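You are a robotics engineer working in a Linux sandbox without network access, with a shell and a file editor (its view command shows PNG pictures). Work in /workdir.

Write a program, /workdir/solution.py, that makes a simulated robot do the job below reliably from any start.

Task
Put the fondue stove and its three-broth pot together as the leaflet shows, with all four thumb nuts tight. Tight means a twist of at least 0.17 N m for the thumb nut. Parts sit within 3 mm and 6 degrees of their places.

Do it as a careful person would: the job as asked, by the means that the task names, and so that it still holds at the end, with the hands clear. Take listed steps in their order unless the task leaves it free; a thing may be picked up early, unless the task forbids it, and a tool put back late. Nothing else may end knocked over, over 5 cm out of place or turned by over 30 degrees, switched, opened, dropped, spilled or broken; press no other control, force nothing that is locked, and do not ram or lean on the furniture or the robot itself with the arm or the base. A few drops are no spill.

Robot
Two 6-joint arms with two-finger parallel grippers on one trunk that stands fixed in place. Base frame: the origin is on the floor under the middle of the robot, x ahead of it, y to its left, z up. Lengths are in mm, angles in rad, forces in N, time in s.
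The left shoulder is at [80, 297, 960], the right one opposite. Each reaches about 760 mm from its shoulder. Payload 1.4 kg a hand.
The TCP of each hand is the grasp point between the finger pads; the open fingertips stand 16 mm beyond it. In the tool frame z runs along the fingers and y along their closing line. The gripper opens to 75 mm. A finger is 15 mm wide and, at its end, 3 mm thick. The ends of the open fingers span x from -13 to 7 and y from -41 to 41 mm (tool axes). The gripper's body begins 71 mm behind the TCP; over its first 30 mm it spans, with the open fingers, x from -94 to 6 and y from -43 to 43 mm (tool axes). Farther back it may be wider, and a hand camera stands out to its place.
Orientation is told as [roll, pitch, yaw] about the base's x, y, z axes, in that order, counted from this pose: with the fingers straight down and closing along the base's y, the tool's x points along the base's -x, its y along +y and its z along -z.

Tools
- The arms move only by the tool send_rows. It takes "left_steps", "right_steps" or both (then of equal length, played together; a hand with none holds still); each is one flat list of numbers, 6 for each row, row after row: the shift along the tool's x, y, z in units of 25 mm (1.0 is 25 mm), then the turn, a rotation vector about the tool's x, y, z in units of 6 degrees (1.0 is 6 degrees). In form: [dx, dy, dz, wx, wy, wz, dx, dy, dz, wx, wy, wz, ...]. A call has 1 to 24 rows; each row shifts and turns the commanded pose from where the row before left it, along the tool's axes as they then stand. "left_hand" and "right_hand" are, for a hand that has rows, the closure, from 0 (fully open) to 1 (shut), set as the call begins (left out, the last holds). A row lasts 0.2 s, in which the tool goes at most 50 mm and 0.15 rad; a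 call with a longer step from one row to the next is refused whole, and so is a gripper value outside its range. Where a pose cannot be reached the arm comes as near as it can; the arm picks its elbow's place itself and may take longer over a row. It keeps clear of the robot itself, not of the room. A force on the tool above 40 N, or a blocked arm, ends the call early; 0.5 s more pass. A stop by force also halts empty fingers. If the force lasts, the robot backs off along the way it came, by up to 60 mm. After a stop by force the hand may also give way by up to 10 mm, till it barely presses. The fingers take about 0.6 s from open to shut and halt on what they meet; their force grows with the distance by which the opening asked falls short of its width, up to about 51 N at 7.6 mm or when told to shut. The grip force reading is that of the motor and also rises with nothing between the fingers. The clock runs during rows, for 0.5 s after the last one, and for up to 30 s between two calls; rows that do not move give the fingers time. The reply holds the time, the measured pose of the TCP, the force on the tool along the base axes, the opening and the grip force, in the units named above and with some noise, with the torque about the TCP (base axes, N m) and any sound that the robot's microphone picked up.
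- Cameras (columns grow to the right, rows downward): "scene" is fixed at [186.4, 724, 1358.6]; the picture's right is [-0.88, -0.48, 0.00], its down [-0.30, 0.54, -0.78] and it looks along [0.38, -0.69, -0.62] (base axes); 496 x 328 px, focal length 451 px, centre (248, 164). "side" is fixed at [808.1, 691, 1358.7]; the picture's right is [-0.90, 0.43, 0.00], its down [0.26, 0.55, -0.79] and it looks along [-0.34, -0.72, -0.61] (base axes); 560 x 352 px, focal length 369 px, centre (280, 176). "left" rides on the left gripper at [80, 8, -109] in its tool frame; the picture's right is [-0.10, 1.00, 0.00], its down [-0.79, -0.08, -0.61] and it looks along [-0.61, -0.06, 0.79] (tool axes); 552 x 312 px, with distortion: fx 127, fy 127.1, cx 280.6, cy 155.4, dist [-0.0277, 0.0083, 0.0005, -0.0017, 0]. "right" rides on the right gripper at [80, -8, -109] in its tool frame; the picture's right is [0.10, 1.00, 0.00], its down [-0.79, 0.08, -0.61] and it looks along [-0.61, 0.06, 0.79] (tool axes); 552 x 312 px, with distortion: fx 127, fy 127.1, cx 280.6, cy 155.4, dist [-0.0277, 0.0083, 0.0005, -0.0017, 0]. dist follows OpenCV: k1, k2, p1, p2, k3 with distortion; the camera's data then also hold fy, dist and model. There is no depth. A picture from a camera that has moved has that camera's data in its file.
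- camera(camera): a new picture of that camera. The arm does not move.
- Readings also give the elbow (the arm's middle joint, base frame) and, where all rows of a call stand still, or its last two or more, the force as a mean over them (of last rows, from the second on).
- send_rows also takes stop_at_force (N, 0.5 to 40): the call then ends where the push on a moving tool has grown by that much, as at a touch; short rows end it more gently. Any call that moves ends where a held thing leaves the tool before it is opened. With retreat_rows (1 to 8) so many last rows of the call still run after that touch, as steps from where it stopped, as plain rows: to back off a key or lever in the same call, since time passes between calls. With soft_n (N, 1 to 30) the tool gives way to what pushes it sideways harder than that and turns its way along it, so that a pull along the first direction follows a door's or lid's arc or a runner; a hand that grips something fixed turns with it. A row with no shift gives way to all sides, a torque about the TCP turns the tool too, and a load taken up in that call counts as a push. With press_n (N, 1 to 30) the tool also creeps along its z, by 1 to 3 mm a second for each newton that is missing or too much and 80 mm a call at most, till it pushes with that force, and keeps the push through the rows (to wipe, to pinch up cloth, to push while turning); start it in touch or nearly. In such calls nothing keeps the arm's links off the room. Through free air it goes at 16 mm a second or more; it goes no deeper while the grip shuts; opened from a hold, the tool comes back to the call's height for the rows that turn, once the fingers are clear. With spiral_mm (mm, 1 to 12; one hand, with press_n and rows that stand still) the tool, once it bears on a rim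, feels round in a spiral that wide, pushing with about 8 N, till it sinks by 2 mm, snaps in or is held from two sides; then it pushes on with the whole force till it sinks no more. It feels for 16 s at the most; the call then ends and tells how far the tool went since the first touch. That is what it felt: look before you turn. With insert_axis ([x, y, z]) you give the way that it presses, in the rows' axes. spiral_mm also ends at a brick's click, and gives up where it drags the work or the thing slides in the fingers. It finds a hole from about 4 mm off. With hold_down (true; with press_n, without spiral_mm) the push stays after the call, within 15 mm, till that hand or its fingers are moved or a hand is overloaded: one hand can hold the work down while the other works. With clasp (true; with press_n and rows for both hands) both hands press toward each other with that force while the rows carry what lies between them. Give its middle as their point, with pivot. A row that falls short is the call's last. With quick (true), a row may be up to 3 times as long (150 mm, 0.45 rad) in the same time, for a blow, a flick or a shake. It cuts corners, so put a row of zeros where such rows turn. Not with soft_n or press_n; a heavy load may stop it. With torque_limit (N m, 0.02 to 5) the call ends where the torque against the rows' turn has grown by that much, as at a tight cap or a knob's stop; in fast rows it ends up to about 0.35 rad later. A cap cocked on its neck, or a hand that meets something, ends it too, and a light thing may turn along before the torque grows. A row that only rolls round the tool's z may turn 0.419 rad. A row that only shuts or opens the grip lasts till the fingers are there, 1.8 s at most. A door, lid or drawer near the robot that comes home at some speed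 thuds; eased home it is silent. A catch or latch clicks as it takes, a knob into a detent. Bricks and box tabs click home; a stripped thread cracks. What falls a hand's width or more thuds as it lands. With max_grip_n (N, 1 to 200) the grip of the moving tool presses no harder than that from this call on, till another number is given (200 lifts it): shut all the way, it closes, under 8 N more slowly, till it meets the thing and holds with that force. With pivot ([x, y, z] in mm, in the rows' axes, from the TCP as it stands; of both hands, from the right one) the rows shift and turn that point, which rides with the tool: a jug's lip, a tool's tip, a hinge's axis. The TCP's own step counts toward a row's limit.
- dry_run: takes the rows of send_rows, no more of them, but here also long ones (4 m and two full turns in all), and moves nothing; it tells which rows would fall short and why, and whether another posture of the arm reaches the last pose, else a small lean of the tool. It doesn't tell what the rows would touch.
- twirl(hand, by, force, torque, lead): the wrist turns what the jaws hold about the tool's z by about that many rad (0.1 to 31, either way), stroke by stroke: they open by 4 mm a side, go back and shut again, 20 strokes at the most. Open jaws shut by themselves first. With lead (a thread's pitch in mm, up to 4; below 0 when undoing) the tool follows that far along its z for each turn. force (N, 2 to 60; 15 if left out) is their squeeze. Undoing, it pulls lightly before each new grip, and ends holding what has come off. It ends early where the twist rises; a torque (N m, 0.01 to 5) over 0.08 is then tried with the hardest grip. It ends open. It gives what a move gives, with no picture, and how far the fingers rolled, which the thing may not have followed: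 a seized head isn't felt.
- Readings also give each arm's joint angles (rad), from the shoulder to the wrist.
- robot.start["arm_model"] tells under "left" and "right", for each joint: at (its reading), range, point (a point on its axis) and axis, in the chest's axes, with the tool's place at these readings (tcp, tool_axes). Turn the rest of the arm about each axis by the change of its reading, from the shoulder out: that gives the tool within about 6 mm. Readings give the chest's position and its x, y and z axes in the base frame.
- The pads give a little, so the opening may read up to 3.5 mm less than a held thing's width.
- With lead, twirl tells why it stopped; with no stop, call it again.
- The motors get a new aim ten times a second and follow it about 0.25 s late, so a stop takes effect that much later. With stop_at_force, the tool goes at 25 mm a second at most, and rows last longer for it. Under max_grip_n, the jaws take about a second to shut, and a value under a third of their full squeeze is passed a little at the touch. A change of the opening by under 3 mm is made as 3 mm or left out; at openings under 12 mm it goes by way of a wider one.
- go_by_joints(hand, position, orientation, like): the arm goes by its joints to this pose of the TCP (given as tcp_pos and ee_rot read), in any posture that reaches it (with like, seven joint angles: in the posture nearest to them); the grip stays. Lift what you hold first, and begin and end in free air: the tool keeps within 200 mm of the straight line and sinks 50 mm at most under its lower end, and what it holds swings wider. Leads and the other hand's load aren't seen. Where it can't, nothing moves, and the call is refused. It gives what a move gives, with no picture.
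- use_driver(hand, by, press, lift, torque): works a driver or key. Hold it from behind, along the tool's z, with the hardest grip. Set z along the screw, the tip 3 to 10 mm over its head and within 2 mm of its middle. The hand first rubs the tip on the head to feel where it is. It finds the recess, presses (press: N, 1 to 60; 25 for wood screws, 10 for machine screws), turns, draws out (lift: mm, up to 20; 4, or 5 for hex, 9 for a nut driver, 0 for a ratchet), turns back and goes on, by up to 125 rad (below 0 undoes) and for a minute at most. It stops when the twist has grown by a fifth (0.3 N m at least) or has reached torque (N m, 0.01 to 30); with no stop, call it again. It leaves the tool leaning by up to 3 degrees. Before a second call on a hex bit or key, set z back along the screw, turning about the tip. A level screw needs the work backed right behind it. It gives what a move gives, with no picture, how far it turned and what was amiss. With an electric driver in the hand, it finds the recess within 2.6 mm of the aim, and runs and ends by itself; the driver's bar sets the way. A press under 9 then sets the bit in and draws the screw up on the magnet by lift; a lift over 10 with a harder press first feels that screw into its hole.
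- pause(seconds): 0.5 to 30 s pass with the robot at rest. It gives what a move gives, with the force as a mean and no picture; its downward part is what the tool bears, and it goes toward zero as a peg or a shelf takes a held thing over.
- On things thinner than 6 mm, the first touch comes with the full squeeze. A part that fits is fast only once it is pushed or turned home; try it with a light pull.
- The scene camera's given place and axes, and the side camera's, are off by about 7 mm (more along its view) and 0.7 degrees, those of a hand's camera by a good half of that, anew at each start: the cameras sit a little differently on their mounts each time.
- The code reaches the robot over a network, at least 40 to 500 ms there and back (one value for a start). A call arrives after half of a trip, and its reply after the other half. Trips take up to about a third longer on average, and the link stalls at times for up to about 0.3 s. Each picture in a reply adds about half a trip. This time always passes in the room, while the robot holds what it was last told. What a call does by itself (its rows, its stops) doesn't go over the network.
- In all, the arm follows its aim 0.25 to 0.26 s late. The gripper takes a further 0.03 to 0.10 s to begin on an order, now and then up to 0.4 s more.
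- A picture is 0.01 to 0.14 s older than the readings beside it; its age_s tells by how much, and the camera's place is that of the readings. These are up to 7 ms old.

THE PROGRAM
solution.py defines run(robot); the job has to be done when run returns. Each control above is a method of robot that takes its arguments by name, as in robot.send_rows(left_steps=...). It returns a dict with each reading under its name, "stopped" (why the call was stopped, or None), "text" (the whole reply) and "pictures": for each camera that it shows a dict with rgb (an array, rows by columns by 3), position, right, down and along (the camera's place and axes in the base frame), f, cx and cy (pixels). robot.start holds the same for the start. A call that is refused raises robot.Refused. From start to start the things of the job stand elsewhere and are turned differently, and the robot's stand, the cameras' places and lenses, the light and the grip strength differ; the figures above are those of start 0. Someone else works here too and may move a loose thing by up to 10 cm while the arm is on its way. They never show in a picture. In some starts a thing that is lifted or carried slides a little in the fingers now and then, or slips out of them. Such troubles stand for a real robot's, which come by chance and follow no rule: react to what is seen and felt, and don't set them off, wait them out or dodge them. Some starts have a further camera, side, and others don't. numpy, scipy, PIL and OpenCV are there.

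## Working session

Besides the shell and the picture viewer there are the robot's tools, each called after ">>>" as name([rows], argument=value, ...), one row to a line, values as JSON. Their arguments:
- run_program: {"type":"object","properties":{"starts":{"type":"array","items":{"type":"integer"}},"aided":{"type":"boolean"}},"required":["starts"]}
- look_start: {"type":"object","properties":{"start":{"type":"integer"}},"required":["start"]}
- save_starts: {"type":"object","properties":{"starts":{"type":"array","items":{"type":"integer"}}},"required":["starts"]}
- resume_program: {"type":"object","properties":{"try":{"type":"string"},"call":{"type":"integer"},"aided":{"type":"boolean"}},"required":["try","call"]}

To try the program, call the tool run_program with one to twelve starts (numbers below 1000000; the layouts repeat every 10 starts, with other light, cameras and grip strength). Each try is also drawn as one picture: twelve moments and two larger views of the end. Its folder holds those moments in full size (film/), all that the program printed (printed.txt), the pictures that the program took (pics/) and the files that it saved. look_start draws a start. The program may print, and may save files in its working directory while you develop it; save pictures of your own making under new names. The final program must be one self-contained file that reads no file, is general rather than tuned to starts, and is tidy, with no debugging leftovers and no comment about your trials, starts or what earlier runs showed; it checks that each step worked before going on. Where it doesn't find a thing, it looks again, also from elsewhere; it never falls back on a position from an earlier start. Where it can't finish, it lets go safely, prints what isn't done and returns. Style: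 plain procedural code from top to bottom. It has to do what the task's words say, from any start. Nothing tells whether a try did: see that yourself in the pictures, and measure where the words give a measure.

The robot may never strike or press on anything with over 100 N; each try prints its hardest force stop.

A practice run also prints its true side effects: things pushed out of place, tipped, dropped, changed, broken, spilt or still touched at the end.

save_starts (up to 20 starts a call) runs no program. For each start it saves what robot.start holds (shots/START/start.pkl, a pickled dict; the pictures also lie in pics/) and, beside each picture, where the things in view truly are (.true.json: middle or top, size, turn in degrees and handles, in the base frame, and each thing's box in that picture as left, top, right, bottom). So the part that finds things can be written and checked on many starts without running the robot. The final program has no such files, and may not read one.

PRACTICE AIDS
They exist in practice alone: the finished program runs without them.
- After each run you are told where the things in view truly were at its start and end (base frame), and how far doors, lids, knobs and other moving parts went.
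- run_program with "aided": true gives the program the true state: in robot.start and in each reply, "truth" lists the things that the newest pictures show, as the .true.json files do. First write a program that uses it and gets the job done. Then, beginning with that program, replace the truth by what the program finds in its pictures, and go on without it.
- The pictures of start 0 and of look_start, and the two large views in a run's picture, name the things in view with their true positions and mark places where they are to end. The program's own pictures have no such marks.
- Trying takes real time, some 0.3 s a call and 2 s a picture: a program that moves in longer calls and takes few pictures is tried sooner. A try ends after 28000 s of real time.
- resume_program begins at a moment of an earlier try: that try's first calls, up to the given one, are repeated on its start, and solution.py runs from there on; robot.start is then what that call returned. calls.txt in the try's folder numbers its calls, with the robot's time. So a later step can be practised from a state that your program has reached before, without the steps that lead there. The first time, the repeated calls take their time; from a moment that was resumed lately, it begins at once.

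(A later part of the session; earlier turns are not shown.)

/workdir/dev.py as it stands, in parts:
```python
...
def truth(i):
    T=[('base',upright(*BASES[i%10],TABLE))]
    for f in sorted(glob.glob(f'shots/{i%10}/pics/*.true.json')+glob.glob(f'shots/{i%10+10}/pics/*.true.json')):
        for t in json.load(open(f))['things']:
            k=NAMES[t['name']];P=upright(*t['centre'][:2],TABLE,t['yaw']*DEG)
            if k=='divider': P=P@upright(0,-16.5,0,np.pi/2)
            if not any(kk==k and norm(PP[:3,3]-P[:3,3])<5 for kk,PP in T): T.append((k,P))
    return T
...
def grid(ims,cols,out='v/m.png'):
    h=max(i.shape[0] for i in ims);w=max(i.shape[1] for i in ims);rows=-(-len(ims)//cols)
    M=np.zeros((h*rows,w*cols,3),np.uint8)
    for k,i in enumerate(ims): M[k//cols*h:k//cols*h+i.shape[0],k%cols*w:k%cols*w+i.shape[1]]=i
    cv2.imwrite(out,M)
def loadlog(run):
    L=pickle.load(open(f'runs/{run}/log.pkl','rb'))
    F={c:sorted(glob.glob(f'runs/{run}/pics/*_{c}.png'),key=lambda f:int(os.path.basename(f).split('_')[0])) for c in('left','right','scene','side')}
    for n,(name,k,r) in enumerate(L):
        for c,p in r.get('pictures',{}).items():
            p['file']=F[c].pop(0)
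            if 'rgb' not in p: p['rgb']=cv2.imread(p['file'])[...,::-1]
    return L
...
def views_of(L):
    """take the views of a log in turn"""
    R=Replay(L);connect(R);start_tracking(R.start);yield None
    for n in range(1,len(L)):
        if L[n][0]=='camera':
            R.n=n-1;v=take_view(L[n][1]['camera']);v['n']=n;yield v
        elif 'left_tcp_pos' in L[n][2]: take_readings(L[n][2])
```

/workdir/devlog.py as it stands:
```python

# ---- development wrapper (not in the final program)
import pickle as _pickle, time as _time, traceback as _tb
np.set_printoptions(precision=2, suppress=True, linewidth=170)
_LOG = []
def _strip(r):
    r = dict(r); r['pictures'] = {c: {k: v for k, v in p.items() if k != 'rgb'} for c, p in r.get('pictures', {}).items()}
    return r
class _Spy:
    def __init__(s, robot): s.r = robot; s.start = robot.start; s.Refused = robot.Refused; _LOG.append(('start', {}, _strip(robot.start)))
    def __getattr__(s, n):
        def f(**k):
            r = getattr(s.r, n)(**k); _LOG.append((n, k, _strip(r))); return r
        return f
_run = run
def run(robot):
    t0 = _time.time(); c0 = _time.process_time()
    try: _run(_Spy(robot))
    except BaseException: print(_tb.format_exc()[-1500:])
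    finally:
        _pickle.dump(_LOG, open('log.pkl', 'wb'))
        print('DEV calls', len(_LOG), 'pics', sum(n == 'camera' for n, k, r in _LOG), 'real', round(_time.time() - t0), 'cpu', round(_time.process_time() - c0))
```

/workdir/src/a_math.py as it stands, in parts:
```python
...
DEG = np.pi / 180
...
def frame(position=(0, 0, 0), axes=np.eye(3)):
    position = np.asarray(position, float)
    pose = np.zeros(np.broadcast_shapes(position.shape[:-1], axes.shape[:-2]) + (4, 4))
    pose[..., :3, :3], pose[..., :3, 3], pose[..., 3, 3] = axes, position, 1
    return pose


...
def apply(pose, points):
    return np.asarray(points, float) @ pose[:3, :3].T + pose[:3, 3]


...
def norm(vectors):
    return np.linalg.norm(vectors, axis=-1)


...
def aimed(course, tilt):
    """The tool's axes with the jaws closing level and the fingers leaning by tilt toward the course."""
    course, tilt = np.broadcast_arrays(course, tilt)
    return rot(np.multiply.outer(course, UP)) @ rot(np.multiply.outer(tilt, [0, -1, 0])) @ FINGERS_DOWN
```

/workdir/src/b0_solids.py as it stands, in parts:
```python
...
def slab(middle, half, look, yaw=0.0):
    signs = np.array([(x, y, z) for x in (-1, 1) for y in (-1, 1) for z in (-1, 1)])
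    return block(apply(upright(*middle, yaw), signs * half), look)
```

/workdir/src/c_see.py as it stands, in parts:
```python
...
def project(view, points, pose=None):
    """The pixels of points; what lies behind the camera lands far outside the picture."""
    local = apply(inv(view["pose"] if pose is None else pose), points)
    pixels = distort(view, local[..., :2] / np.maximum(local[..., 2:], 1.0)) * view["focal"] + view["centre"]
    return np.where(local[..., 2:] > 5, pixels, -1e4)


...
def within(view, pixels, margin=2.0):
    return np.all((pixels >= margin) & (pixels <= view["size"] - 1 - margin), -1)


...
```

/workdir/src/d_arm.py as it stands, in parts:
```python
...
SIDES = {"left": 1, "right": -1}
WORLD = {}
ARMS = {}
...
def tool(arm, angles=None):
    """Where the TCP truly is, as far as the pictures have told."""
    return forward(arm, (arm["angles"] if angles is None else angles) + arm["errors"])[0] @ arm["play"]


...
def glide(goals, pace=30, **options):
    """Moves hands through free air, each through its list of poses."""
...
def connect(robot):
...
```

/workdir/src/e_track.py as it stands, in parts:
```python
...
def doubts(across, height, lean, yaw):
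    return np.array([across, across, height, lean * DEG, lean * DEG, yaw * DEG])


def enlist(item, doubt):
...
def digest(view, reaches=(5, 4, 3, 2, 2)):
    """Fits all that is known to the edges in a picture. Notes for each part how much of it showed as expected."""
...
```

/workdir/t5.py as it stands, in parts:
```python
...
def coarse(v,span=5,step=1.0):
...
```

View /workdir/v/m.png

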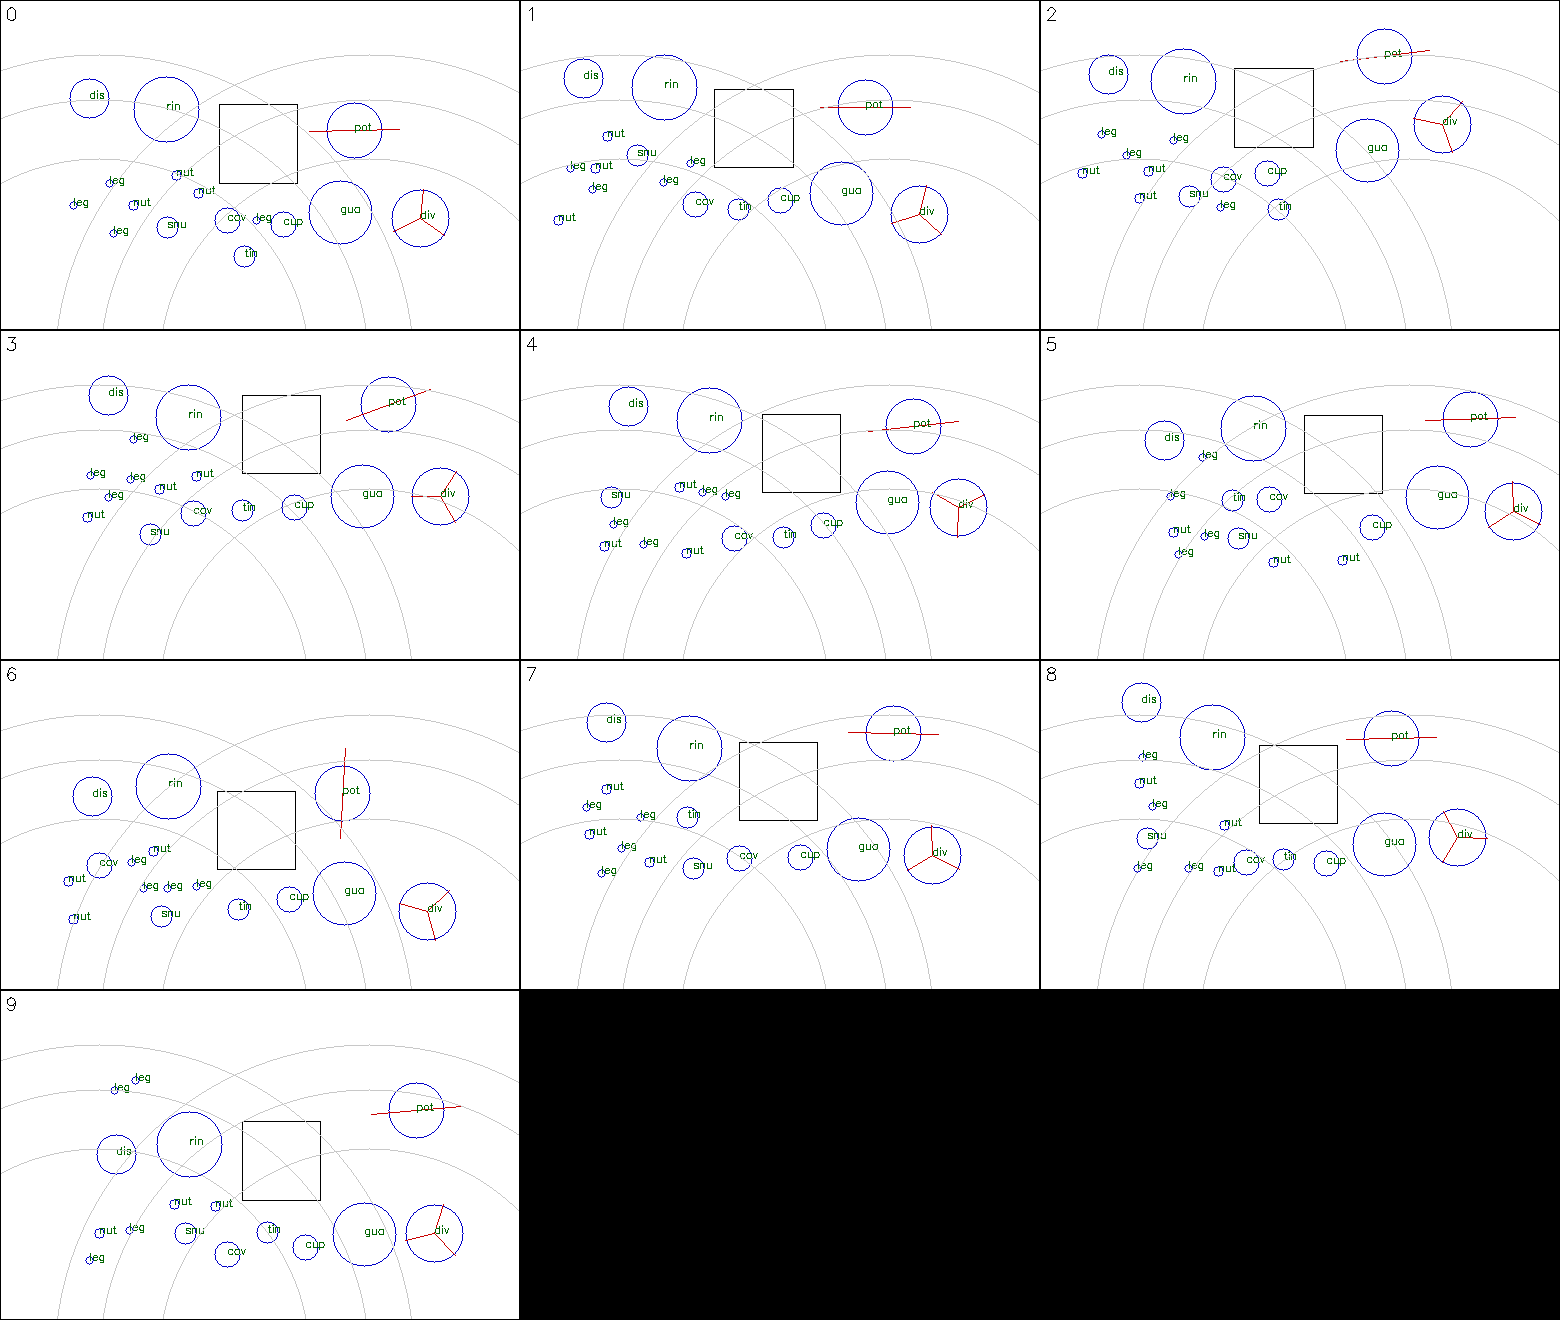

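```bash
cd /workdir && export OMP_NUM_THREADS=1 && cat > t12.py <<'E'
exec(open('dev.py').read())
exec(open('t5.py').read().split('ALL={}')[0].split('\n',1)[1])
ims=[]
BODY=[slab((-44,0,-86),(50,43,15),'black'),slab((-43,0,-150),(32,32,50),'black'),slab((87,0,-118),(14,14,14),'black')]
def wire(v,arm,s):
    im=cv2.resize((np.clip(v['rgb']/255,0,1)**.55*255).astype(np.uint8)[...,::-1],None,fx=s,fy=s,interpolation=cv2.INTER_CUBIC)
    T=arm['T']
    for b in BODY:
        for a,c in b['edges']:
            p=project(v,apply(T,np.linspace(a,c,8)))
            if abs(p).max()<2000: cv2.polylines(im,[((p+.5)*s).astype(np.int32)],False,(0,255,0),1)
    for q in ((0,0,0),(80,arm['s']*8,-109)):
        p=project(v,apply(T,[q]))[0];cv2.circle(im,tuple(((p+.5)*s).astype(int).tolist()),3,(0,0,255),-1)
    c=(project(v,apply(T,[(0,0,-90)]))[0]*s).astype(int)
    im=cv2.copyMakeBorder(im,300,300,300,300,0)
    im=im[max(c[1],0):c[1]+600,max(c[0],0):c[0]+600]
    return im[::-1,::-1].copy() if v['focal'][0]<200 else im
for i in (0,6):
    L=loadlog(f'006_start{i}');g=views_of(L);next(g)
    for k,P in truth(i): PARTS.append(enlist(dict(kind=k,shape=SHAPES[k],carrier=None,offset=P,found=True),doubts(4,.01,.001,2) if k=='base' else doubts(.4,.01,.001,.4)))
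    for v in g:
        if v['n']<5: coarse(v,5 if v['n']<4 else 1.5,1 if v['n']<4 else .3)
        digest(v,(7,6,5,4,3,2,2))
        for h,a in ARMS.items():
            if h!=v['camera']['name']:
                p=project(v,apply(tool(a),[(0,0,-60),(80,0,-109),(0,0,0)]))
                if within(v,p,5).all(): print(i,v['n'],v['camera']['name'],h,norm(tool(a)[:3,3]-v['pose'][:3,3]).round());ims.append(wire(v,dict(T=tool(a),s=SIDES[h]),4))
grid(ims[:6],3)
E
python t12.py
```

```text
0 4 scene left 571.0
0 19 right left 518.0
6 4 scene left 587.0
6 4 scene right 1029.0
6 19 right left 517.0
```

View /workdir/v/m.png

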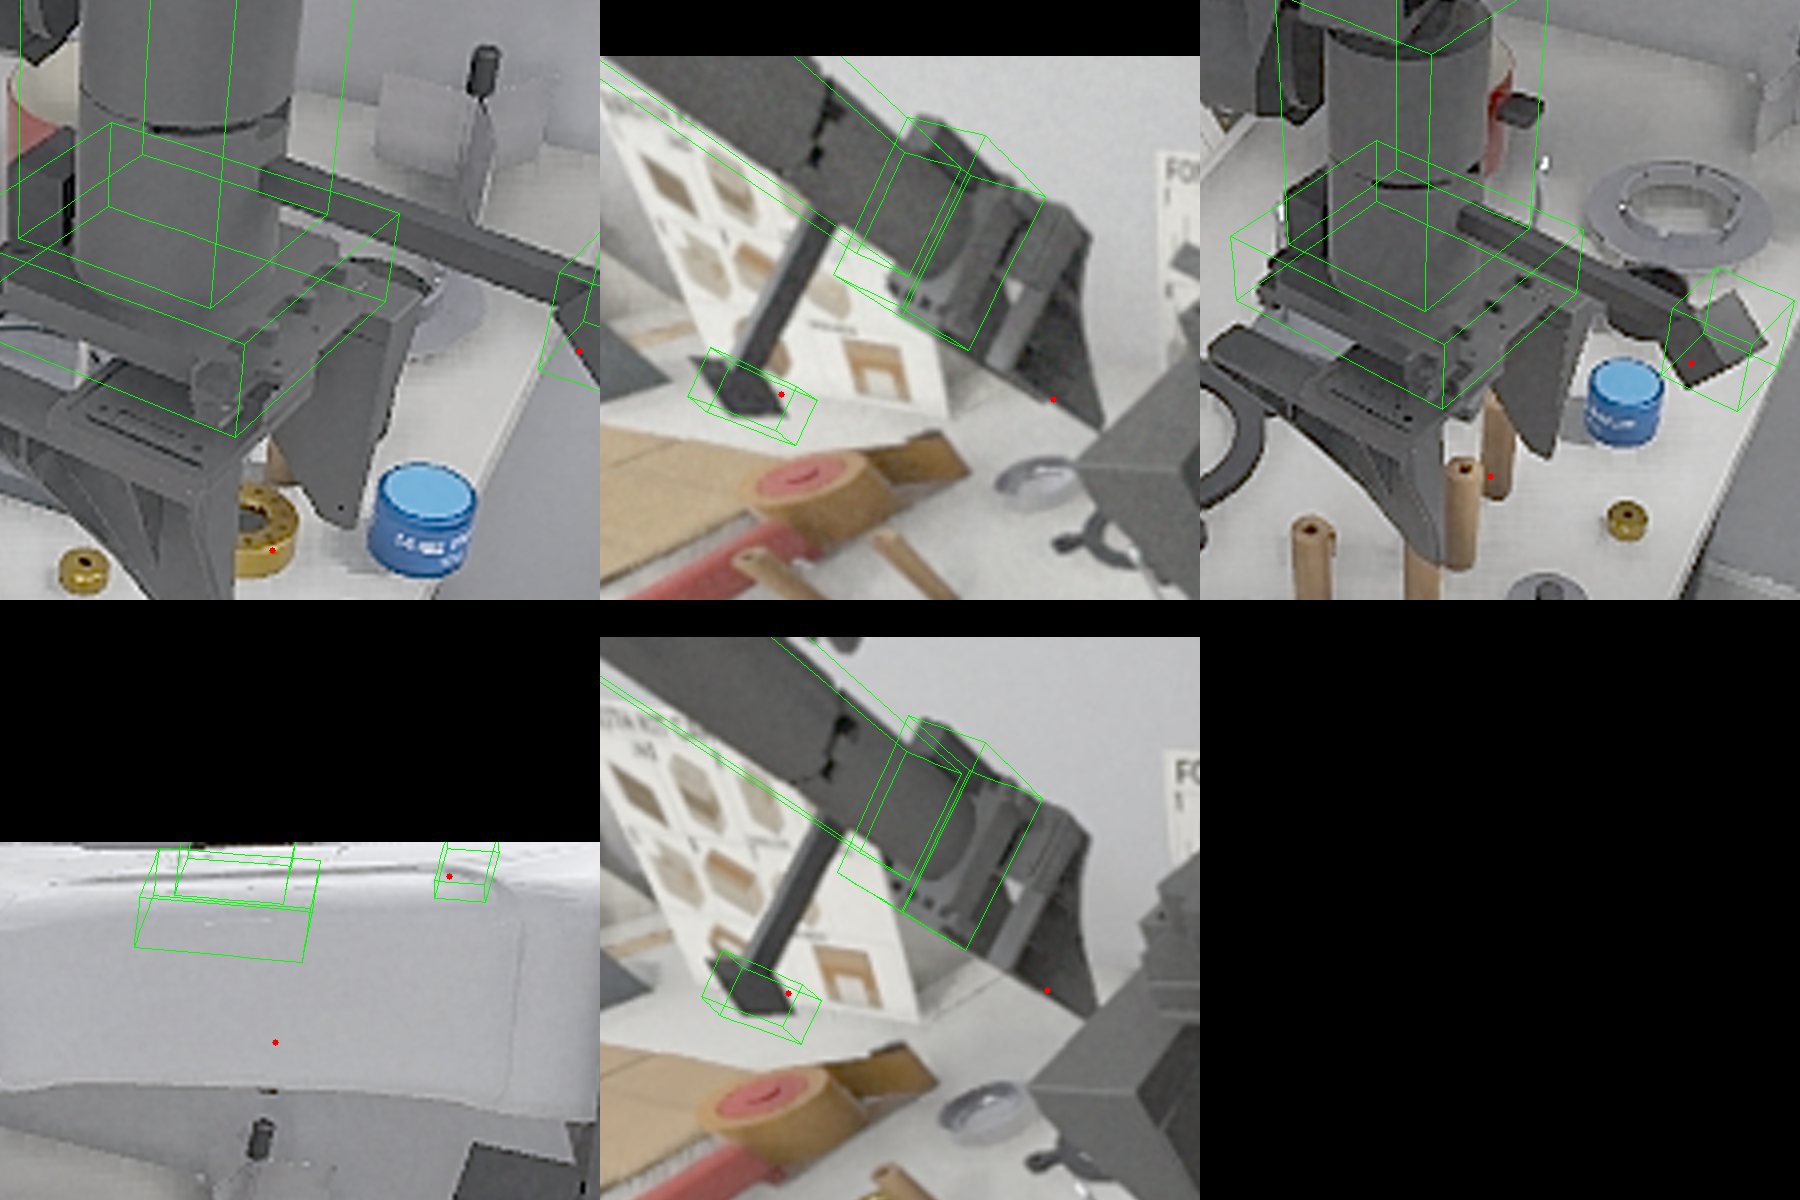

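```bash
cd /workdir && export OMP_NUM_THREADS=1 OPENBLAS_NUM_THREADS=1
cat > e5.py <<'E'

def run(robot):
    connect(robot)
    P = lambda x, y, z, c, t: frame((x, y, z), aimed(c * DEG, t * DEG))
    def go(**g):
        s = glide({k: [v] for k, v in g.items()})
        if s: print('STOP', s)
    go(left=P(215, 300, 1000, 0, 0), right=P(250, -300, 1000, 0, 0))
    WORLD["robot"].camera(camera='scene')
    for l, r in [(P(390, 220, 1000, -15, 25), P(390, -260, 1000, 15, 25)), (P(430, 300, 930, 0, 22), P(430, -120, 930, 10, 22)),
                 (P(560, 260, 930, -5, 32), P(560, -300, 930, -10, 32)), (P(430, 80, 930, -15, 22), P(400, -330, 930, -20, 22))]:
        go(left=l, right=r)
        for c in ('left', 'right'): WORLD["robot"].camera(camera=c)
E
cat src/a_math.py src/d_arm.py e5.py devlog.py > solution.py
```

```text
(no output)
```

>>> run_program(starts=[10,11,12,13,14,15,16,17,18,19])

```text
start 10: the program ran to its end; ended at 19 s after 14 calls; force stops 0; side effects: none; picture: runs/007_start10/film.png
truly, at the start (base frame, mm): steel drip dish middle [661.0, 322.0, 750.0], turned 44.0 degrees; black burner cup middle [381.0, -110.0, 754.0], turned -90.0 degrees; blue fuel tin middle [309.0, -24.0, 759.0], turned 147.0 degrees; brass flame cover middle [391.0, 14.0, 749.0], turned -92.0 degrees; snuffer lid middle [375.0, 148.0, 751.0], turned -119.0 degrees; wooden leg middle [473.0, 276.0, 780.0], turned 106.0 degrees; wooden leg middle [423.0, 356.0, 780.0], turned -14.0 degrees; wooden leg middle [390.0, -49.0, 780.0], turned -88.0 degrees; wooden leg middle [362.0, 268.0, 780.0], turned 123.0 degrees; black support ring middle [637.0, 149.0, 745.0], turned 84.0 degrees; red enamel pot middle [590.0, -267.0, 785.0], turned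 -89.0 degrees; three-way divider middle [410.0, -416.0, 788.0], turned -95.0 degrees; splash guard middle [407.0, -236.0, 751.0], turned -97.0 degrees; thumb nut middle [424.0, 223.0, 746.0], turned -33.0 degrees; thumb nut middle [450.0, 79.0, 746.0], turned -178.0 degrees; thumb nut middle [490.0, 128.0, 746.0], turned 77.0 degrees
truly, at the end (base frame, mm): steel drip dish middle [661.0, 322.0, 750.0], turned 44.0 degrees; black burner cup middle [381.0, -110.0, 754.0], turned -90.0 degrees; blue fuel tin middle [309.0, -24.0, 759.0], turned 147.0 degrees; brass flame cover middle [391.0, 14.0, 749.0], turned -92.0 degrees; snuffer lid middle [375.0, 148.0, 751.0], turned -119.0 degrees; wooden leg middle [473.0, 276.0, 780.0], turned 106.0 degrees; wooden leg middle [423.0, 356.0, 780.0], turned -14.0 degrees; wooden leg middle [390.0, -49.0, 780.0], turned -88.0 degrees; wooden leg middle [362.0, 268.0, 780.0], turned 123.0 degrees; black support ring middle [637.0, 149.0, 745.0], turned 84.0 degrees; red enamel pot middle [590.0, -267.0, 785.0], turned -89.0 degrees; three-way divider middle [410.0, -416.0, 788.0], turned -95.0 degrees; splash guard middle [407.0, -236.0, 751.0], turned -97.0 degrees; thumb nut middle [424.0, 223.0, 746.0], turned -33.0 degrees; thumb nut middle [450.0, 79.0, 746.0], turned -178.0 degrees; thumb nut middle [490.0, 128.0, 746.0], turned 77.0 degrees
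DEV calls 15 pics 9 real 13 cpu 0

start 11: the program ran to its end; ended at 13 s after 14 calls; force stops 0; side effects: none; picture: runs/007_start11/film.png
truly, at the start (base frame, mm): steel drip dish middle [706.0, 379.0, 750.0], turned -95.0 degrees; black burner cup middle [435.0, -58.0, 754.0], turned -85.0 degrees; blue fuel tin middle [414.0, 35.0, 759.0], turned -111.0 degrees; brass flame cover middle [425.0, 131.0, 749.0], turned -98.0 degrees; snuffer lid middle [535.0, 259.0, 751.0], turned 82.0 degrees; wooden leg middle [459.0, 360.0, 780.0], turned -118.0 degrees; wooden leg middle [506.0, 407.0, 780.0], turned 105.0 degrees; wooden leg middle [516.0, 141.0, 780.0], turned -1.0 degrees; wooden leg middle [475.0, 202.0, 780.0], turned -37.0 degrees; black support ring middle [686.0, 198.0, 745.0], turned -79.0 degrees; red enamel pot middle [641.0, -247.0, 785.0], turned -90.0 degrees; three-way divider middle [398.0, -353.0, 788.0], turned 18.0 degrees; splash guard middle [449.0, -195.0, 751.0], turned -94.0 degrees; thumb nut middle [390.0, 435.0, 746.0], turned -101.0 degrees; thumb nut middle [506.0, 353.0, 746.0], turned 13.0 degrees; thumb nut middle [577.0, 326.0, 746.0], turned 120.0 degrees
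truly, at the end (base frame, mm): steel drip dish middle [706.0, 379.0, 750.0], turned -95.0 degrees; black burner cup middle [435.0, -58.0, 754.0], turned -85.0 degrees; blue fuel tin middle [414.0, 35.0, 759.0], turned -111.0 degrees; brass flame cover middle [425.0, 131.0, 749.0], turned -98.0 degrees; snuffer lid middle [535.0, 259.0, 751.0], turned 82.0 degrees; wooden leg middle [459.0, 360.0, 780.0], turned -118.0 degrees; wooden leg middle [506.0, 407.0, 780.0], turned 105.0 degrees; wooden leg middle [516.0, 141.0, 780.0], turned -1.0 degrees; wooden leg middle [475.0, 202.0, 780.0], turned -37.0 degrees; black support ring middle [686.0, 198.0, 745.0], turned -79.0 degrees; red enamel pot middle [641.0, -247.0, 785.0], turned -90.0 degrees; three-way divider middle [398.0, -353.0, 788.0], turned 18.0 degrees; splash guard middle [449.0, -195.0, 751.0], turned -94.0 degrees; thumb nut middle [390.0, 435.0, 746.0], turned -101.0 degrees; thumb nut middle [506.0, 353.0, 746.0], turned 13.0 degrees; thumb nut middle [577.0, 326.0, 746.0], turned 120.0 degrees
DEV calls 15 pics 9 real 10 cpu 0

start 12: the program ran to its end; ended at 13 s after 14 calls; force stops 0; side effects: none; picture: runs/007_start12/film.png
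truly, at the start (base frame, mm): steel drip dish middle [714.0, 367.0, 750.0], turned -32.0 degrees; black burner cup middle [495.0, 14.0, 754.0], turned 86.0 degrees; blue fuel tin middle [414.0, -11.0, 759.0], turned 9.0 degrees; brass flame cover middle [481.0, 112.0, 749.0], turned -90.0 degrees; snuffer lid middle [443.0, 187.0, 751.0], turned 104.0 degrees; wooden leg middle [567.0, 223.0, 780.0], turned 97.0 degrees; wooden leg middle [418.0, 120.0, 780.0], turned -118.0 degrees; wooden leg middle [582.0, 383.0, 780.0], turned -51.0 degrees; wooden leg middle [534.0, 327.0, 780.0], turned 111.0 degrees; black support ring middle [699.0, 201.0, 745.0], turned -90.0 degrees; red enamel pot middle [755.0, -246.0, 785.0], turned -83.0 degrees; three-way divider middle [588.0, -380.0, 788.0], turned 109.0 degrees; splash guard middle [546.0, -207.0, 751.0], turned -100.0 degrees; thumb nut middle [495.0, 426.0, 746.0], turned -32.0 degrees; thumb nut middle [438.0, 300.0, 746.0], turned -87.0 degrees; thumb nut middle [499.0, 279.0, 746.0], turned -75.0 degrees
truly, at the end (base frame, mm): steel drip dish middle [714.0, 367.0, 750.0], turned -32.0 degrees; black burner cup middle [495.0, 14.0, 754.0], turned 86.0 degrees; blue fuel tin middle [414.0, -11.0, 759.0], turned 9.0 degrees; brass flame cover middle [481.0, 112.0, 749.0], turned -90.0 degrees; snuffer lid middle [443.0, 187.0, 751.0], turned 104.0 degrees; wooden leg middle [567.0, 223.0, 780.0], turned 97.0 degrees; wooden leg middle [418.0, 120.0, 780.0], turned -118.0 degrees; wooden leg middle [582.0, 383.0, 780.0], turned -51.0 degrees; wooden leg middle [534.0, 327.0, 780.0], turned 111.0 degrees; black support ring middle [699.0, 201.0, 745.0], turned -90.0 degrees; red enamel pot middle [755.0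, -246.0, 785.0], turned -83.0 degrees; three-way divider middle [588.0, -380.0, 788.0], turned 109.0 degrees; splash guard middle [546.0, -207.0, 751.0], turned -100.0 degrees; thumb nut middle [495.0, 426.0, 746.0], turned -32.0 degrees; thumb nut middle [438.0, 300.0, 746.0], turned -87.0 degrees; thumb nut middle [499.0, 279.0, 746.0], turned -75.0 degrees
DEV calls 15 pics 9 real 11 cpu 0

start 13: the program ran to its end; ended at 14 s after 14 calls; force stops 0; side effects: none; picture: runs/007_start13/film.png
truly, at the start (base frame, mm): steel drip dish middle [734.0, 280.0, 750.0], turned 174.0 degrees; black burner cup middle [485.0, -135.0, 754.0], turned -72.0 degrees; blue fuel tin middle [479.0, -19.0, 759.0], turned 108.0 degrees; brass flame cover middle [473.0, 89.0, 749.0], turned 136.0 degrees; snuffer lid middle [426.0, 185.0, 751.0], turned -15.0 degrees; wooden leg middle [507.0, 279.0, 780.0], turned -25.0 degrees; wooden leg middle [556.0, 318.0, 780.0], turned 57.0 degrees; wooden leg middle [636.0, 224.0, 780.0], turned -152.0 degrees; wooden leg middle [547.0, 229.0, 780.0], turned 160.0 degrees; black support ring middle [685.0, 101.0, 745.0], turned -85.0 degrees; red enamel pot middle [714.0, -343.0, 785.0], turned -70.0 degrees; three-way divider middle [510.0, -443.0, 788.0], turned -1.0 degrees; splash guard middle [509.0, -286.0, 751.0], turned -86.0 degrees; thumb nut middle [463.0, 325.0, 746.0], turned 8.0 degrees; thumb nut middle [526.0, 165.0, 746.0], turned 173.0 degrees; thumb nut middle [555.0, 83.0, 746.0], turned -26.0 degrees
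truly, at the end (base frame, mm): steel drip dish middle [734.0, 280.0, 750.0], turned 174.0 degrees; black burner cup middle [485.0, -135.0, 754.0], turned -72.0 degrees; blue fuel tin middle [479.0, -19.0, 759.0], turned 108.0 degrees; brass flame cover middle [473.0, 89.0, 749.0], turned 136.0 degrees; snuffer lid middle [426.0, 185.0, 751.0], turned -15.0 degrees; wooden leg middle [507.0, 279.0, 780.0], turned -25.0 degrees; wooden leg middle [556.0, 318.0, 780.0], turned 57.0 degrees; wooden leg middle [636.0, 224.0, 780.0], turned -152.0 degrees; wooden leg middle [547.0, 229.0, 780.0], turned 160.0 degrees; black support ring middle [685.0, 101.0, 745.0], turned -85.0 degrees; red enamel pot middle [714.0, -343.0, 785.0], turned -70.0 degrees; three-way divider middle [510.0, -443.0, 788.0], turned -1.0 degrees; splash guard middle [509.0, -286.0, 751.0], turned -86.0 degrees; thumb nut middle [463.0, 325.0, 746.0], turned 8.0 degrees; thumb nut middle [526.0, 165.0, 746.0], turned 173.0 degrees; thumb nut middle [555.0, 83.0, 746.0], turned -26.0 degrees
DEV calls 15 pics 9 real 14 cpu 0

start 14: the program ran to its end; ended at 13 s after 14 calls; force stops 0; side effects: none; picture: runs/007_start14/film.png
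truly, at the start (base frame, mm): steel drip dish middle [709.0, 278.0, 750.0], turned -140.0 degrees; black burner cup middle [446.0, -154.0, 754.0], turned 151.0 degrees; blue fuel tin middle [418.0, -66.0, 759.0], turned -93.0 degrees; brass flame cover middle [417.0, 43.0, 749.0], turned 143.0 degrees; snuffer lid middle [507.0, 316.0, 751.0], turned -3.0 degrees; wooden leg middle [509.0, 64.0, 780.0], turned 66.0 degrees; wooden leg middle [518.0, 115.0, 780.0], turned -93.0 degrees; wooden leg middle [403.0, 246.0, 780.0], turned -168.0 degrees; wooden leg middle [447.0, 313.0, 780.0], turned -31.0 degrees; black support ring middle [678.0, 98.0, 745.0], turned -81.0 degrees; red enamel pot middle [666.0, -355.0, 785.0], turned 96.0 degrees; three-way divider middle [468.0, -453.0, 788.0], turned 88.0 degrees; splash guard middle [497.0, -296.0, 751.0], turned -89.0 degrees; thumb nut middle [400.0, 332.0, 746.0], turned 149.0 degrees; thumb nut middle [384.0, 149.0, 746.0], turned -81.0 degrees; thumb nut middle [531.0, 165.0, 746.0], turned -5.0 degrees
truly, at the end (base frame, mm): steel drip dish middle [709.0, 278.0, 750.0], turned -140.0 degrees; black burner cup middle [446.0, -154.0, 754.0], turned 151.0 degrees; blue fuel tin middle [418.0, -66.0, 759.0], turned -93.0 degrees; brass flame cover middle [417.0, 43.0, 749.0], turned 143.0 degrees; snuffer lid middle [507.0, 316.0, 751.0], turned -3.0 degrees; wooden leg middle [509.0, 64.0, 780.0], turned 66.0 degrees; wooden leg middle [518.0, 115.0, 780.0], turned -93.0 degrees; wooden leg middle [403.0, 246.0, 780.0], turned -168.0 degrees; wooden leg middle [447.0, 313.0, 780.0], turned -31.0 degrees; black support ring middle [678.0, 98.0, 745.0], turned -81.0 degrees; red enamel pot middle [666.0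, -355.0, 785.0], turned 96.0 degrees; three-way divider middle [468.0, -453.0, 788.0], turned 88.0 degrees; splash guard middle [497.0, -296.0, 751.0], turned -89.0 degrees; thumb nut middle [400.0, 332.0, 746.0], turned 149.0 degrees; thumb nut middle [384.0, 149.0, 746.0], turned -81.0 degrees; thumb nut middle [531.0, 165.0, 746.0], turned -5.0 degrees
DEV calls 15 pics 9 real 14 cpu 0

start 15: the program ran to its end; ended at 14 s after 14 calls; force stops 0; side effects: none; picture: runs/007_start15/film.png
truly, at the start (base frame, mm): steel drip dish middle [635.0, 243.0, 750.0], turned -175.0 degrees; black burner cup middle [442.0, -219.0, 754.0], turned 155.0 degrees; blue fuel tin middle [501.0, 93.0, 759.0], turned 24.0 degrees; brass flame cover middle [504.0, 9.0, 749.0], turned -103.0 degrees; snuffer lid middle [416.0, 78.0, 751.0], turned -92.0 degrees; wooden leg middle [421.0, 154.0, 780.0], turned -40.0 degrees; wooden leg middle [511.0, 230.0, 780.0], turned -72.0 degrees; wooden leg middle [381.0, 212.0, 780.0], turned -160.0 degrees; wooden leg middle [597.0, 160.0, 780.0], turned 16.0 degrees; black support ring middle [662.0, 46.0, 745.0], turned -90.0 degrees; red enamel pot middle [682.0, -437.0, 785.0], turned 92.0 degrees; three-way divider middle [494.0, -532.0, 788.0], turned -87.0 degrees; splash guard middle [507.0, -364.0, 751.0], turned 4.0 degrees; thumb nut middle [430.0, 223.0, 746.0], turned -164.0 degrees; thumb nut middle [368.0, -152.0, 746.0], turned -163.0 degrees; thumb nut middle [363.0, 2.0, 746.0], turned 66.0 degrees
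truly, at the end (base frame, mm): steel drip dish middle [635.0, 243.0, 750.0], turned -175.0 degrees; black burner cup middle [442.0, -219.0, 754.0], turned 155.0 degrees; blue fuel tin middle [501.0, 93.0, 759.0], turned 24.0 degrees; brass flame cover middle [504.0, 9.0, 749.0], turned -103.0 degrees; snuffer lid middle [416.0, 78.0, 751.0], turned -92.0 degrees; wooden leg middle [421.0, 154.0, 780.0], turned -40.0 degrees; wooden leg middle [511.0, 230.0, 780.0], turned -72.0 degrees; wooden leg middle [381.0, 212.0, 780.0], turned -160.0 degrees; wooden leg middle [597.0, 160.0, 780.0], turned 16.0 degrees; black support ring middle [662.0, 46.0, 745.0], turned -90.0 degrees; red enamel pot middle [682.0, -437.0, 785.0], turned 92.0 degrees; three-way divider middle [494.0, -532.0, 788.0], turned -87.0 degrees; splash guard middle [507.0, -364.0, 751.0], turned 4.0 degrees; thumb nut middle [430.0, 223.0, 746.0], turned -164.0 degrees; thumb nut middle [368.0, -152.0, 746.0], turned -163.0 degrees; thumb nut middle [363.0, 2.0, 746.0], turned 66.0 degrees
DEV calls 15 pics 9 real 11 cpu 0

start 16: the program ran to its end; ended at 14 s after 14 calls; force stops 0; side effects: none; picture: runs/007_start16/film.png
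truly, at the start (base frame, mm): steel drip dish middle [577.0, 315.0, 750.0], turned 117.0 degrees; black burner cup middle [347.0, -124.0, 754.0], turned -80.0 degrees; blue fuel tin middle [325.0, -11.0, 759.0], turned -124.0 degrees; brass flame cover middle [423.0, 300.0, 749.0], turned 11.0 degrees; snuffer lid middle [309.0, 161.0, 751.0], turned -79.0 degrees; wooden leg middle [372.0, 201.0, 780.0], turned 23.0 degrees; wooden leg middle [429.0, 228.0, 780.0], turned -112.0 degrees; wooden leg middle [376.0, 83.0, 780.0], turned 104.0 degrees; wooden leg middle [373.0, 147.0, 780.0], turned 142.0 degrees; black support ring middle [598.0, 145.0, 745.0], turned -88.0 degrees; red enamel pot middle [583.0, -242.0, 785.0], turned -3.0 degrees; three-way divider middle [305.0, -435.0, 788.0], turned 104.0 degrees; splash guard middle [362.0, -246.0, 751.0], turned -90.0 degrees; thumb nut middle [303.0, 356.0, 746.0], turned -45.0 degrees; thumb nut middle [388.0, 367.0, 746.0], turned 45.0 degrees; thumb nut middle [455.0, 178.0, 746.0], turned 86.0 degrees
truly, at the end (base frame, mm): steel drip dish middle [577.0, 315.0, 750.0], turned 117.0 degrees; black burner cup middle [347.0, -124.0, 754.0], turned -80.0 degrees; blue fuel tin middle [325.0, -11.0, 759.0], turned -124.0 degrees; brass flame cover middle [423.0, 300.0, 749.0], turned 11.0 degrees; snuffer lid middle [309.0, 161.0, 751.0], turned -79.0 degrees; wooden leg middle [372.0, 201.0, 780.0], turned 23.0 degrees; wooden leg middle [429.0, 228.0, 780.0], turned -112.0 degrees; wooden leg middle [376.0, 83.0, 780.0], turned 104.0 degrees; wooden leg middle [373.0, 147.0, 780.0], turned 142.0 degrees; black support ring middle [598.0, 145.0, 745.0], turned -88.0 degrees; red enamel pot middle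 [583.0, -242.0, 785.0], turned -3.0 degrees; three-way divider middle [305.0, -435.0, 788.0], turned 104.0 degrees; splash guard middle [362.0, -246.0, 751.0], turned -90.0 degrees; thumb nut middle [303.0, 356.0, 746.0], turned -45.0 degrees; thumb nut middle [388.0, 367.0, 746.0], turned 45.0 degrees; thumb nut middle [455.0, 178.0, 746.0], turned 86.0 degrees
DEV calls 15 pics 9 real 10 cpu 0

start 17: the program ran to its end; ended at 12 s after 14 calls; force stops 0; side effects: none; picture: runs/007_start17/film.png
truly, at the start (base frame, mm): steel drip dish middle [742.0, 328.0, 750.0], turned 112.0 degrees; black burner cup middle [441.0, -103.0, 754.0], turned -94.0 degrees; blue fuel tin middle [531.0, 147.0, 759.0], turned 105.0 degrees; brass flame cover middle [438.0, 32.0, 749.0], turned 7.0 degrees; snuffer lid middle [417.0, 135.0, 751.0], turned -75.0 degrees; wooden leg middle [553.0, 372.0, 780.0], turned 166.0 degrees; wooden leg middle [529.0, 253.0, 780.0], turned -50.0 degrees; wooden leg middle [462.0, 295.0, 780.0], turned -140.0 degrees; wooden leg middle [406.0, 338.0, 780.0], turned 118.0 degrees; black support ring middle [683.0, 143.0, 745.0], turned -96.0 degrees; red enamel pot middle [717.0, -310.0, 785.0], turned -91.0 degrees; three-way divider middle [463.0, -397.0, 788.0], turned -88.0 degrees; splash guard middle [459.0, -232.0, 751.0], turned -85.0 degrees; thumb nut middle [492.0, 366.0, 746.0], turned -151.0 degrees; thumb nut middle [429.0, 232.0, 746.0], turned 4.0 degrees; thumb nut middle [593.0, 327.0, 746.0], turned 103.0 degrees
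truly, at the end (base frame, mm): steel drip dish middle [742.0, 328.0, 750.0], turned 112.0 degrees; black burner cup middle [441.0, -103.0, 754.0], turned -94.0 degrees; blue fuel tin middle [531.0, 147.0, 759.0], turned 105.0 degrees; brass flame cover middle [438.0, 32.0, 749.0], turned 7.0 degrees; snuffer lid middle [417.0, 135.0, 751.0], turned -75.0 degrees; wooden leg middle [553.0, 372.0, 780.0], turned 166.0 degrees; wooden leg middle [529.0, 253.0, 780.0], turned -50.0 degrees; wooden leg middle [462.0, 295.0, 780.0], turned -140.0 degrees; wooden leg middle [406.0, 338.0, 780.0], turned 118.0 degrees; black support ring middle [683.0, 143.0, 745.0], turned -96.0 degrees; red enamel pot middle [717.0, -310.0, 785.0], turned -91.0 degrees; three-way divider middle [463.0, -397.0, 788.0], turned -88.0 degrees; splash guard middle [459.0, -232.0, 751.0], turned -85.0 degrees; thumb nut middle [492.0, 366.0, 746.0], turned -151.0 degrees; thumb nut middle [429.0, 232.0, 746.0], turned 4.0 degrees; thumb nut middle [593.0, 327.0, 746.0], turned 103.0 degrees
DEV calls 15 pics 9 real 12 cpu 0

start 18: the program ran to its end; ended at 13 s after 14 calls; force stops 0; side effects: none; picture: runs/007_start18/film.png
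truly, at the start (base frame, mm): steel drip dish middle [786.0, 295.0, 750.0], turned 12.0 degrees; black burner cup middle [428.0, -116.0, 754.0], turned 69.0 degrees; blue fuel tin middle [437.0, -22.0, 759.0], turned 110.0 degrees; brass flame cover middle [431.0, 62.0, 749.0], turned -90.0 degrees; snuffer lid middle [483.0, 282.0, 751.0], turned -47.0 degrees; wooden leg middle [555.0, 271.0, 780.0], turned -43.0 degrees; wooden leg middle [416.0, 304.0, 780.0], turned -163.0 degrees; wooden leg middle [664.0, 292.0, 780.0], turned -82.0 degrees; wooden leg middle [417.0, 190.0, 780.0], turned 123.0 degrees; black support ring middle [708.0, 137.0, 745.0], turned 178.0 degrees; red enamel pot middle [705.0, -261.0, 785.0], turned -89.0 degrees; three-way divider middle [500.0, -401.0, 788.0], turned -62.0 degrees; splash guard middle [471.0, -245.0, 751.0], turned -90.0 degrees; thumb nut middle [512.0, 109.0, 746.0], turned -42.0 degrees; thumb nut middle [606.0, 299.0, 746.0], turned 69.0 degrees; thumb nut middle [411.0, 123.0, 746.0], turned 95.0 degrees
truly, at the end (base frame, mm): steel drip dish middle [786.0, 295.0, 750.0], turned 12.0 degrees; black burner cup middle [428.0, -116.0, 754.0], turned 69.0 degrees; blue fuel tin middle [437.0, -22.0, 759.0], turned 110.0 degrees; brass flame cover middle [431.0, 62.0, 749.0], turned -90.0 degrees; snuffer lid middle [483.0, 282.0, 751.0], turned -47.0 degrees; wooden leg middle [555.0, 271.0, 780.0], turned -43.0 degrees; wooden leg middle [416.0, 304.0, 780.0], turned -163.0 degrees; wooden leg middle [664.0, 292.0, 780.0], turned -82.0 degrees; wooden leg middle [417.0, 190.0, 780.0], turned 123.0 degrees; black support ring middle [708.0, 137.0, 745.0], turned 178.0 degrees; red enamel pot middle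 [705.0, -261.0, 785.0], turned -89.0 degrees; three-way divider middle [500.0, -401.0, 788.0], turned -62.0 degrees; splash guard middle [471.0, -245.0, 751.0], turned -90.0 degrees; thumb nut middle [512.0, 109.0, 746.0], turned -42.0 degrees; thumb nut middle [606.0, 299.0, 746.0], turned 69.0 degrees; thumb nut middle [411.0, 123.0, 746.0], turned 95.0 degrees
DEV calls 15 pics 9 real 13 cpu 0

start 19: the program ran to its end; ended at 14 s after 14 calls; force stops 0; side effects: none; picture: runs/007_start19/film.png
truly, at the start (base frame, mm): steel drip dish middle [515.0, 261.0, 750.0], turned -164.0 degrees; black burner cup middle [307.0, -159.0, 754.0], turned -10.0 degrees; blue fuel tin middle [342.0, -75.0, 759.0], turned -82.0 degrees; brass flame cover middle [293.0, 15.0, 749.0], turned 154.0 degrees; snuffer lid middle [338.0, 107.0, 751.0], turned -111.0 degrees; wooden leg middle [345.0, 232.0, 780.0], turned -97.0 degrees; wooden leg middle [656.0, 265.0, 780.0], turned -107.0 degrees; wooden leg middle [678.0, 219.0, 780.0], turned -113.0 degrees; wooden leg middle [279.0, 321.0, 780.0], turned 148.0 degrees; black support ring middle [536.0, 98.0, 745.0], turned -97.0 degrees; red enamel pot middle [612.0, -405.0, 785.0], turned -85.0 degrees; three-way divider middle [355.0, -451.0, 788.0], turned -107.0 degrees; splash guard middle [337.0, -289.0, 751.0], turned -87.0 degrees; thumb nut middle [403.0, 133.0, 746.0], turned -153.0 degrees; thumb nut middle [338.0, 299.0, 746.0], turned 158.0 degrees; thumb nut middle [400.0, 42.0, 746.0], turned 27.0 degrees
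truly, at the end (base frame, mm): steel drip dish middle [515.0, 261.0, 750.0], turned -164.0 degrees; black burner cup middle [307.0, -159.0, 754.0], turned -10.0 degrees; blue fuel tin middle [342.0, -75.0, 759.0], turned -82.0 degrees; brass flame cover middle [293.0, 15.0, 749.0], turned 154.0 degrees; snuffer lid middle [338.0, 107.0, 751.0], turned -111.0 degrees; wooden leg middle [345.0, 232.0, 780.0], turned -97.0 degrees; wooden leg middle [656.0, 265.0, 780.0], turned -107.0 degrees; wooden leg middle [678.0, 219.0, 780.0], turned -113.0 degrees; wooden leg middle [279.0, 321.0, 780.0], turned 148.0 degrees; black support ring middle [536.0, 98.0, 745.0], turned -97.0 degrees; red enamel pot middle [612.0, -405.0, 785.0], turned -85.0 degrees; three-way divider middle [355.0, -451.0, 788.0], turned -107.0 degrees; splash guard middle [337.0, -289.0, 751.0], turned -87.0 degrees; thumb nut middle [403.0, 133.0, 746.0], turned -153.0 degrees; thumb nut middle [338.0, 299.0, 746.0], turned 158.0 degrees; thumb nut middle [400.0, 42.0, 746.0], turned 27.0 degrees
DEV calls 15 pics 9 real 11 cpu 0
```

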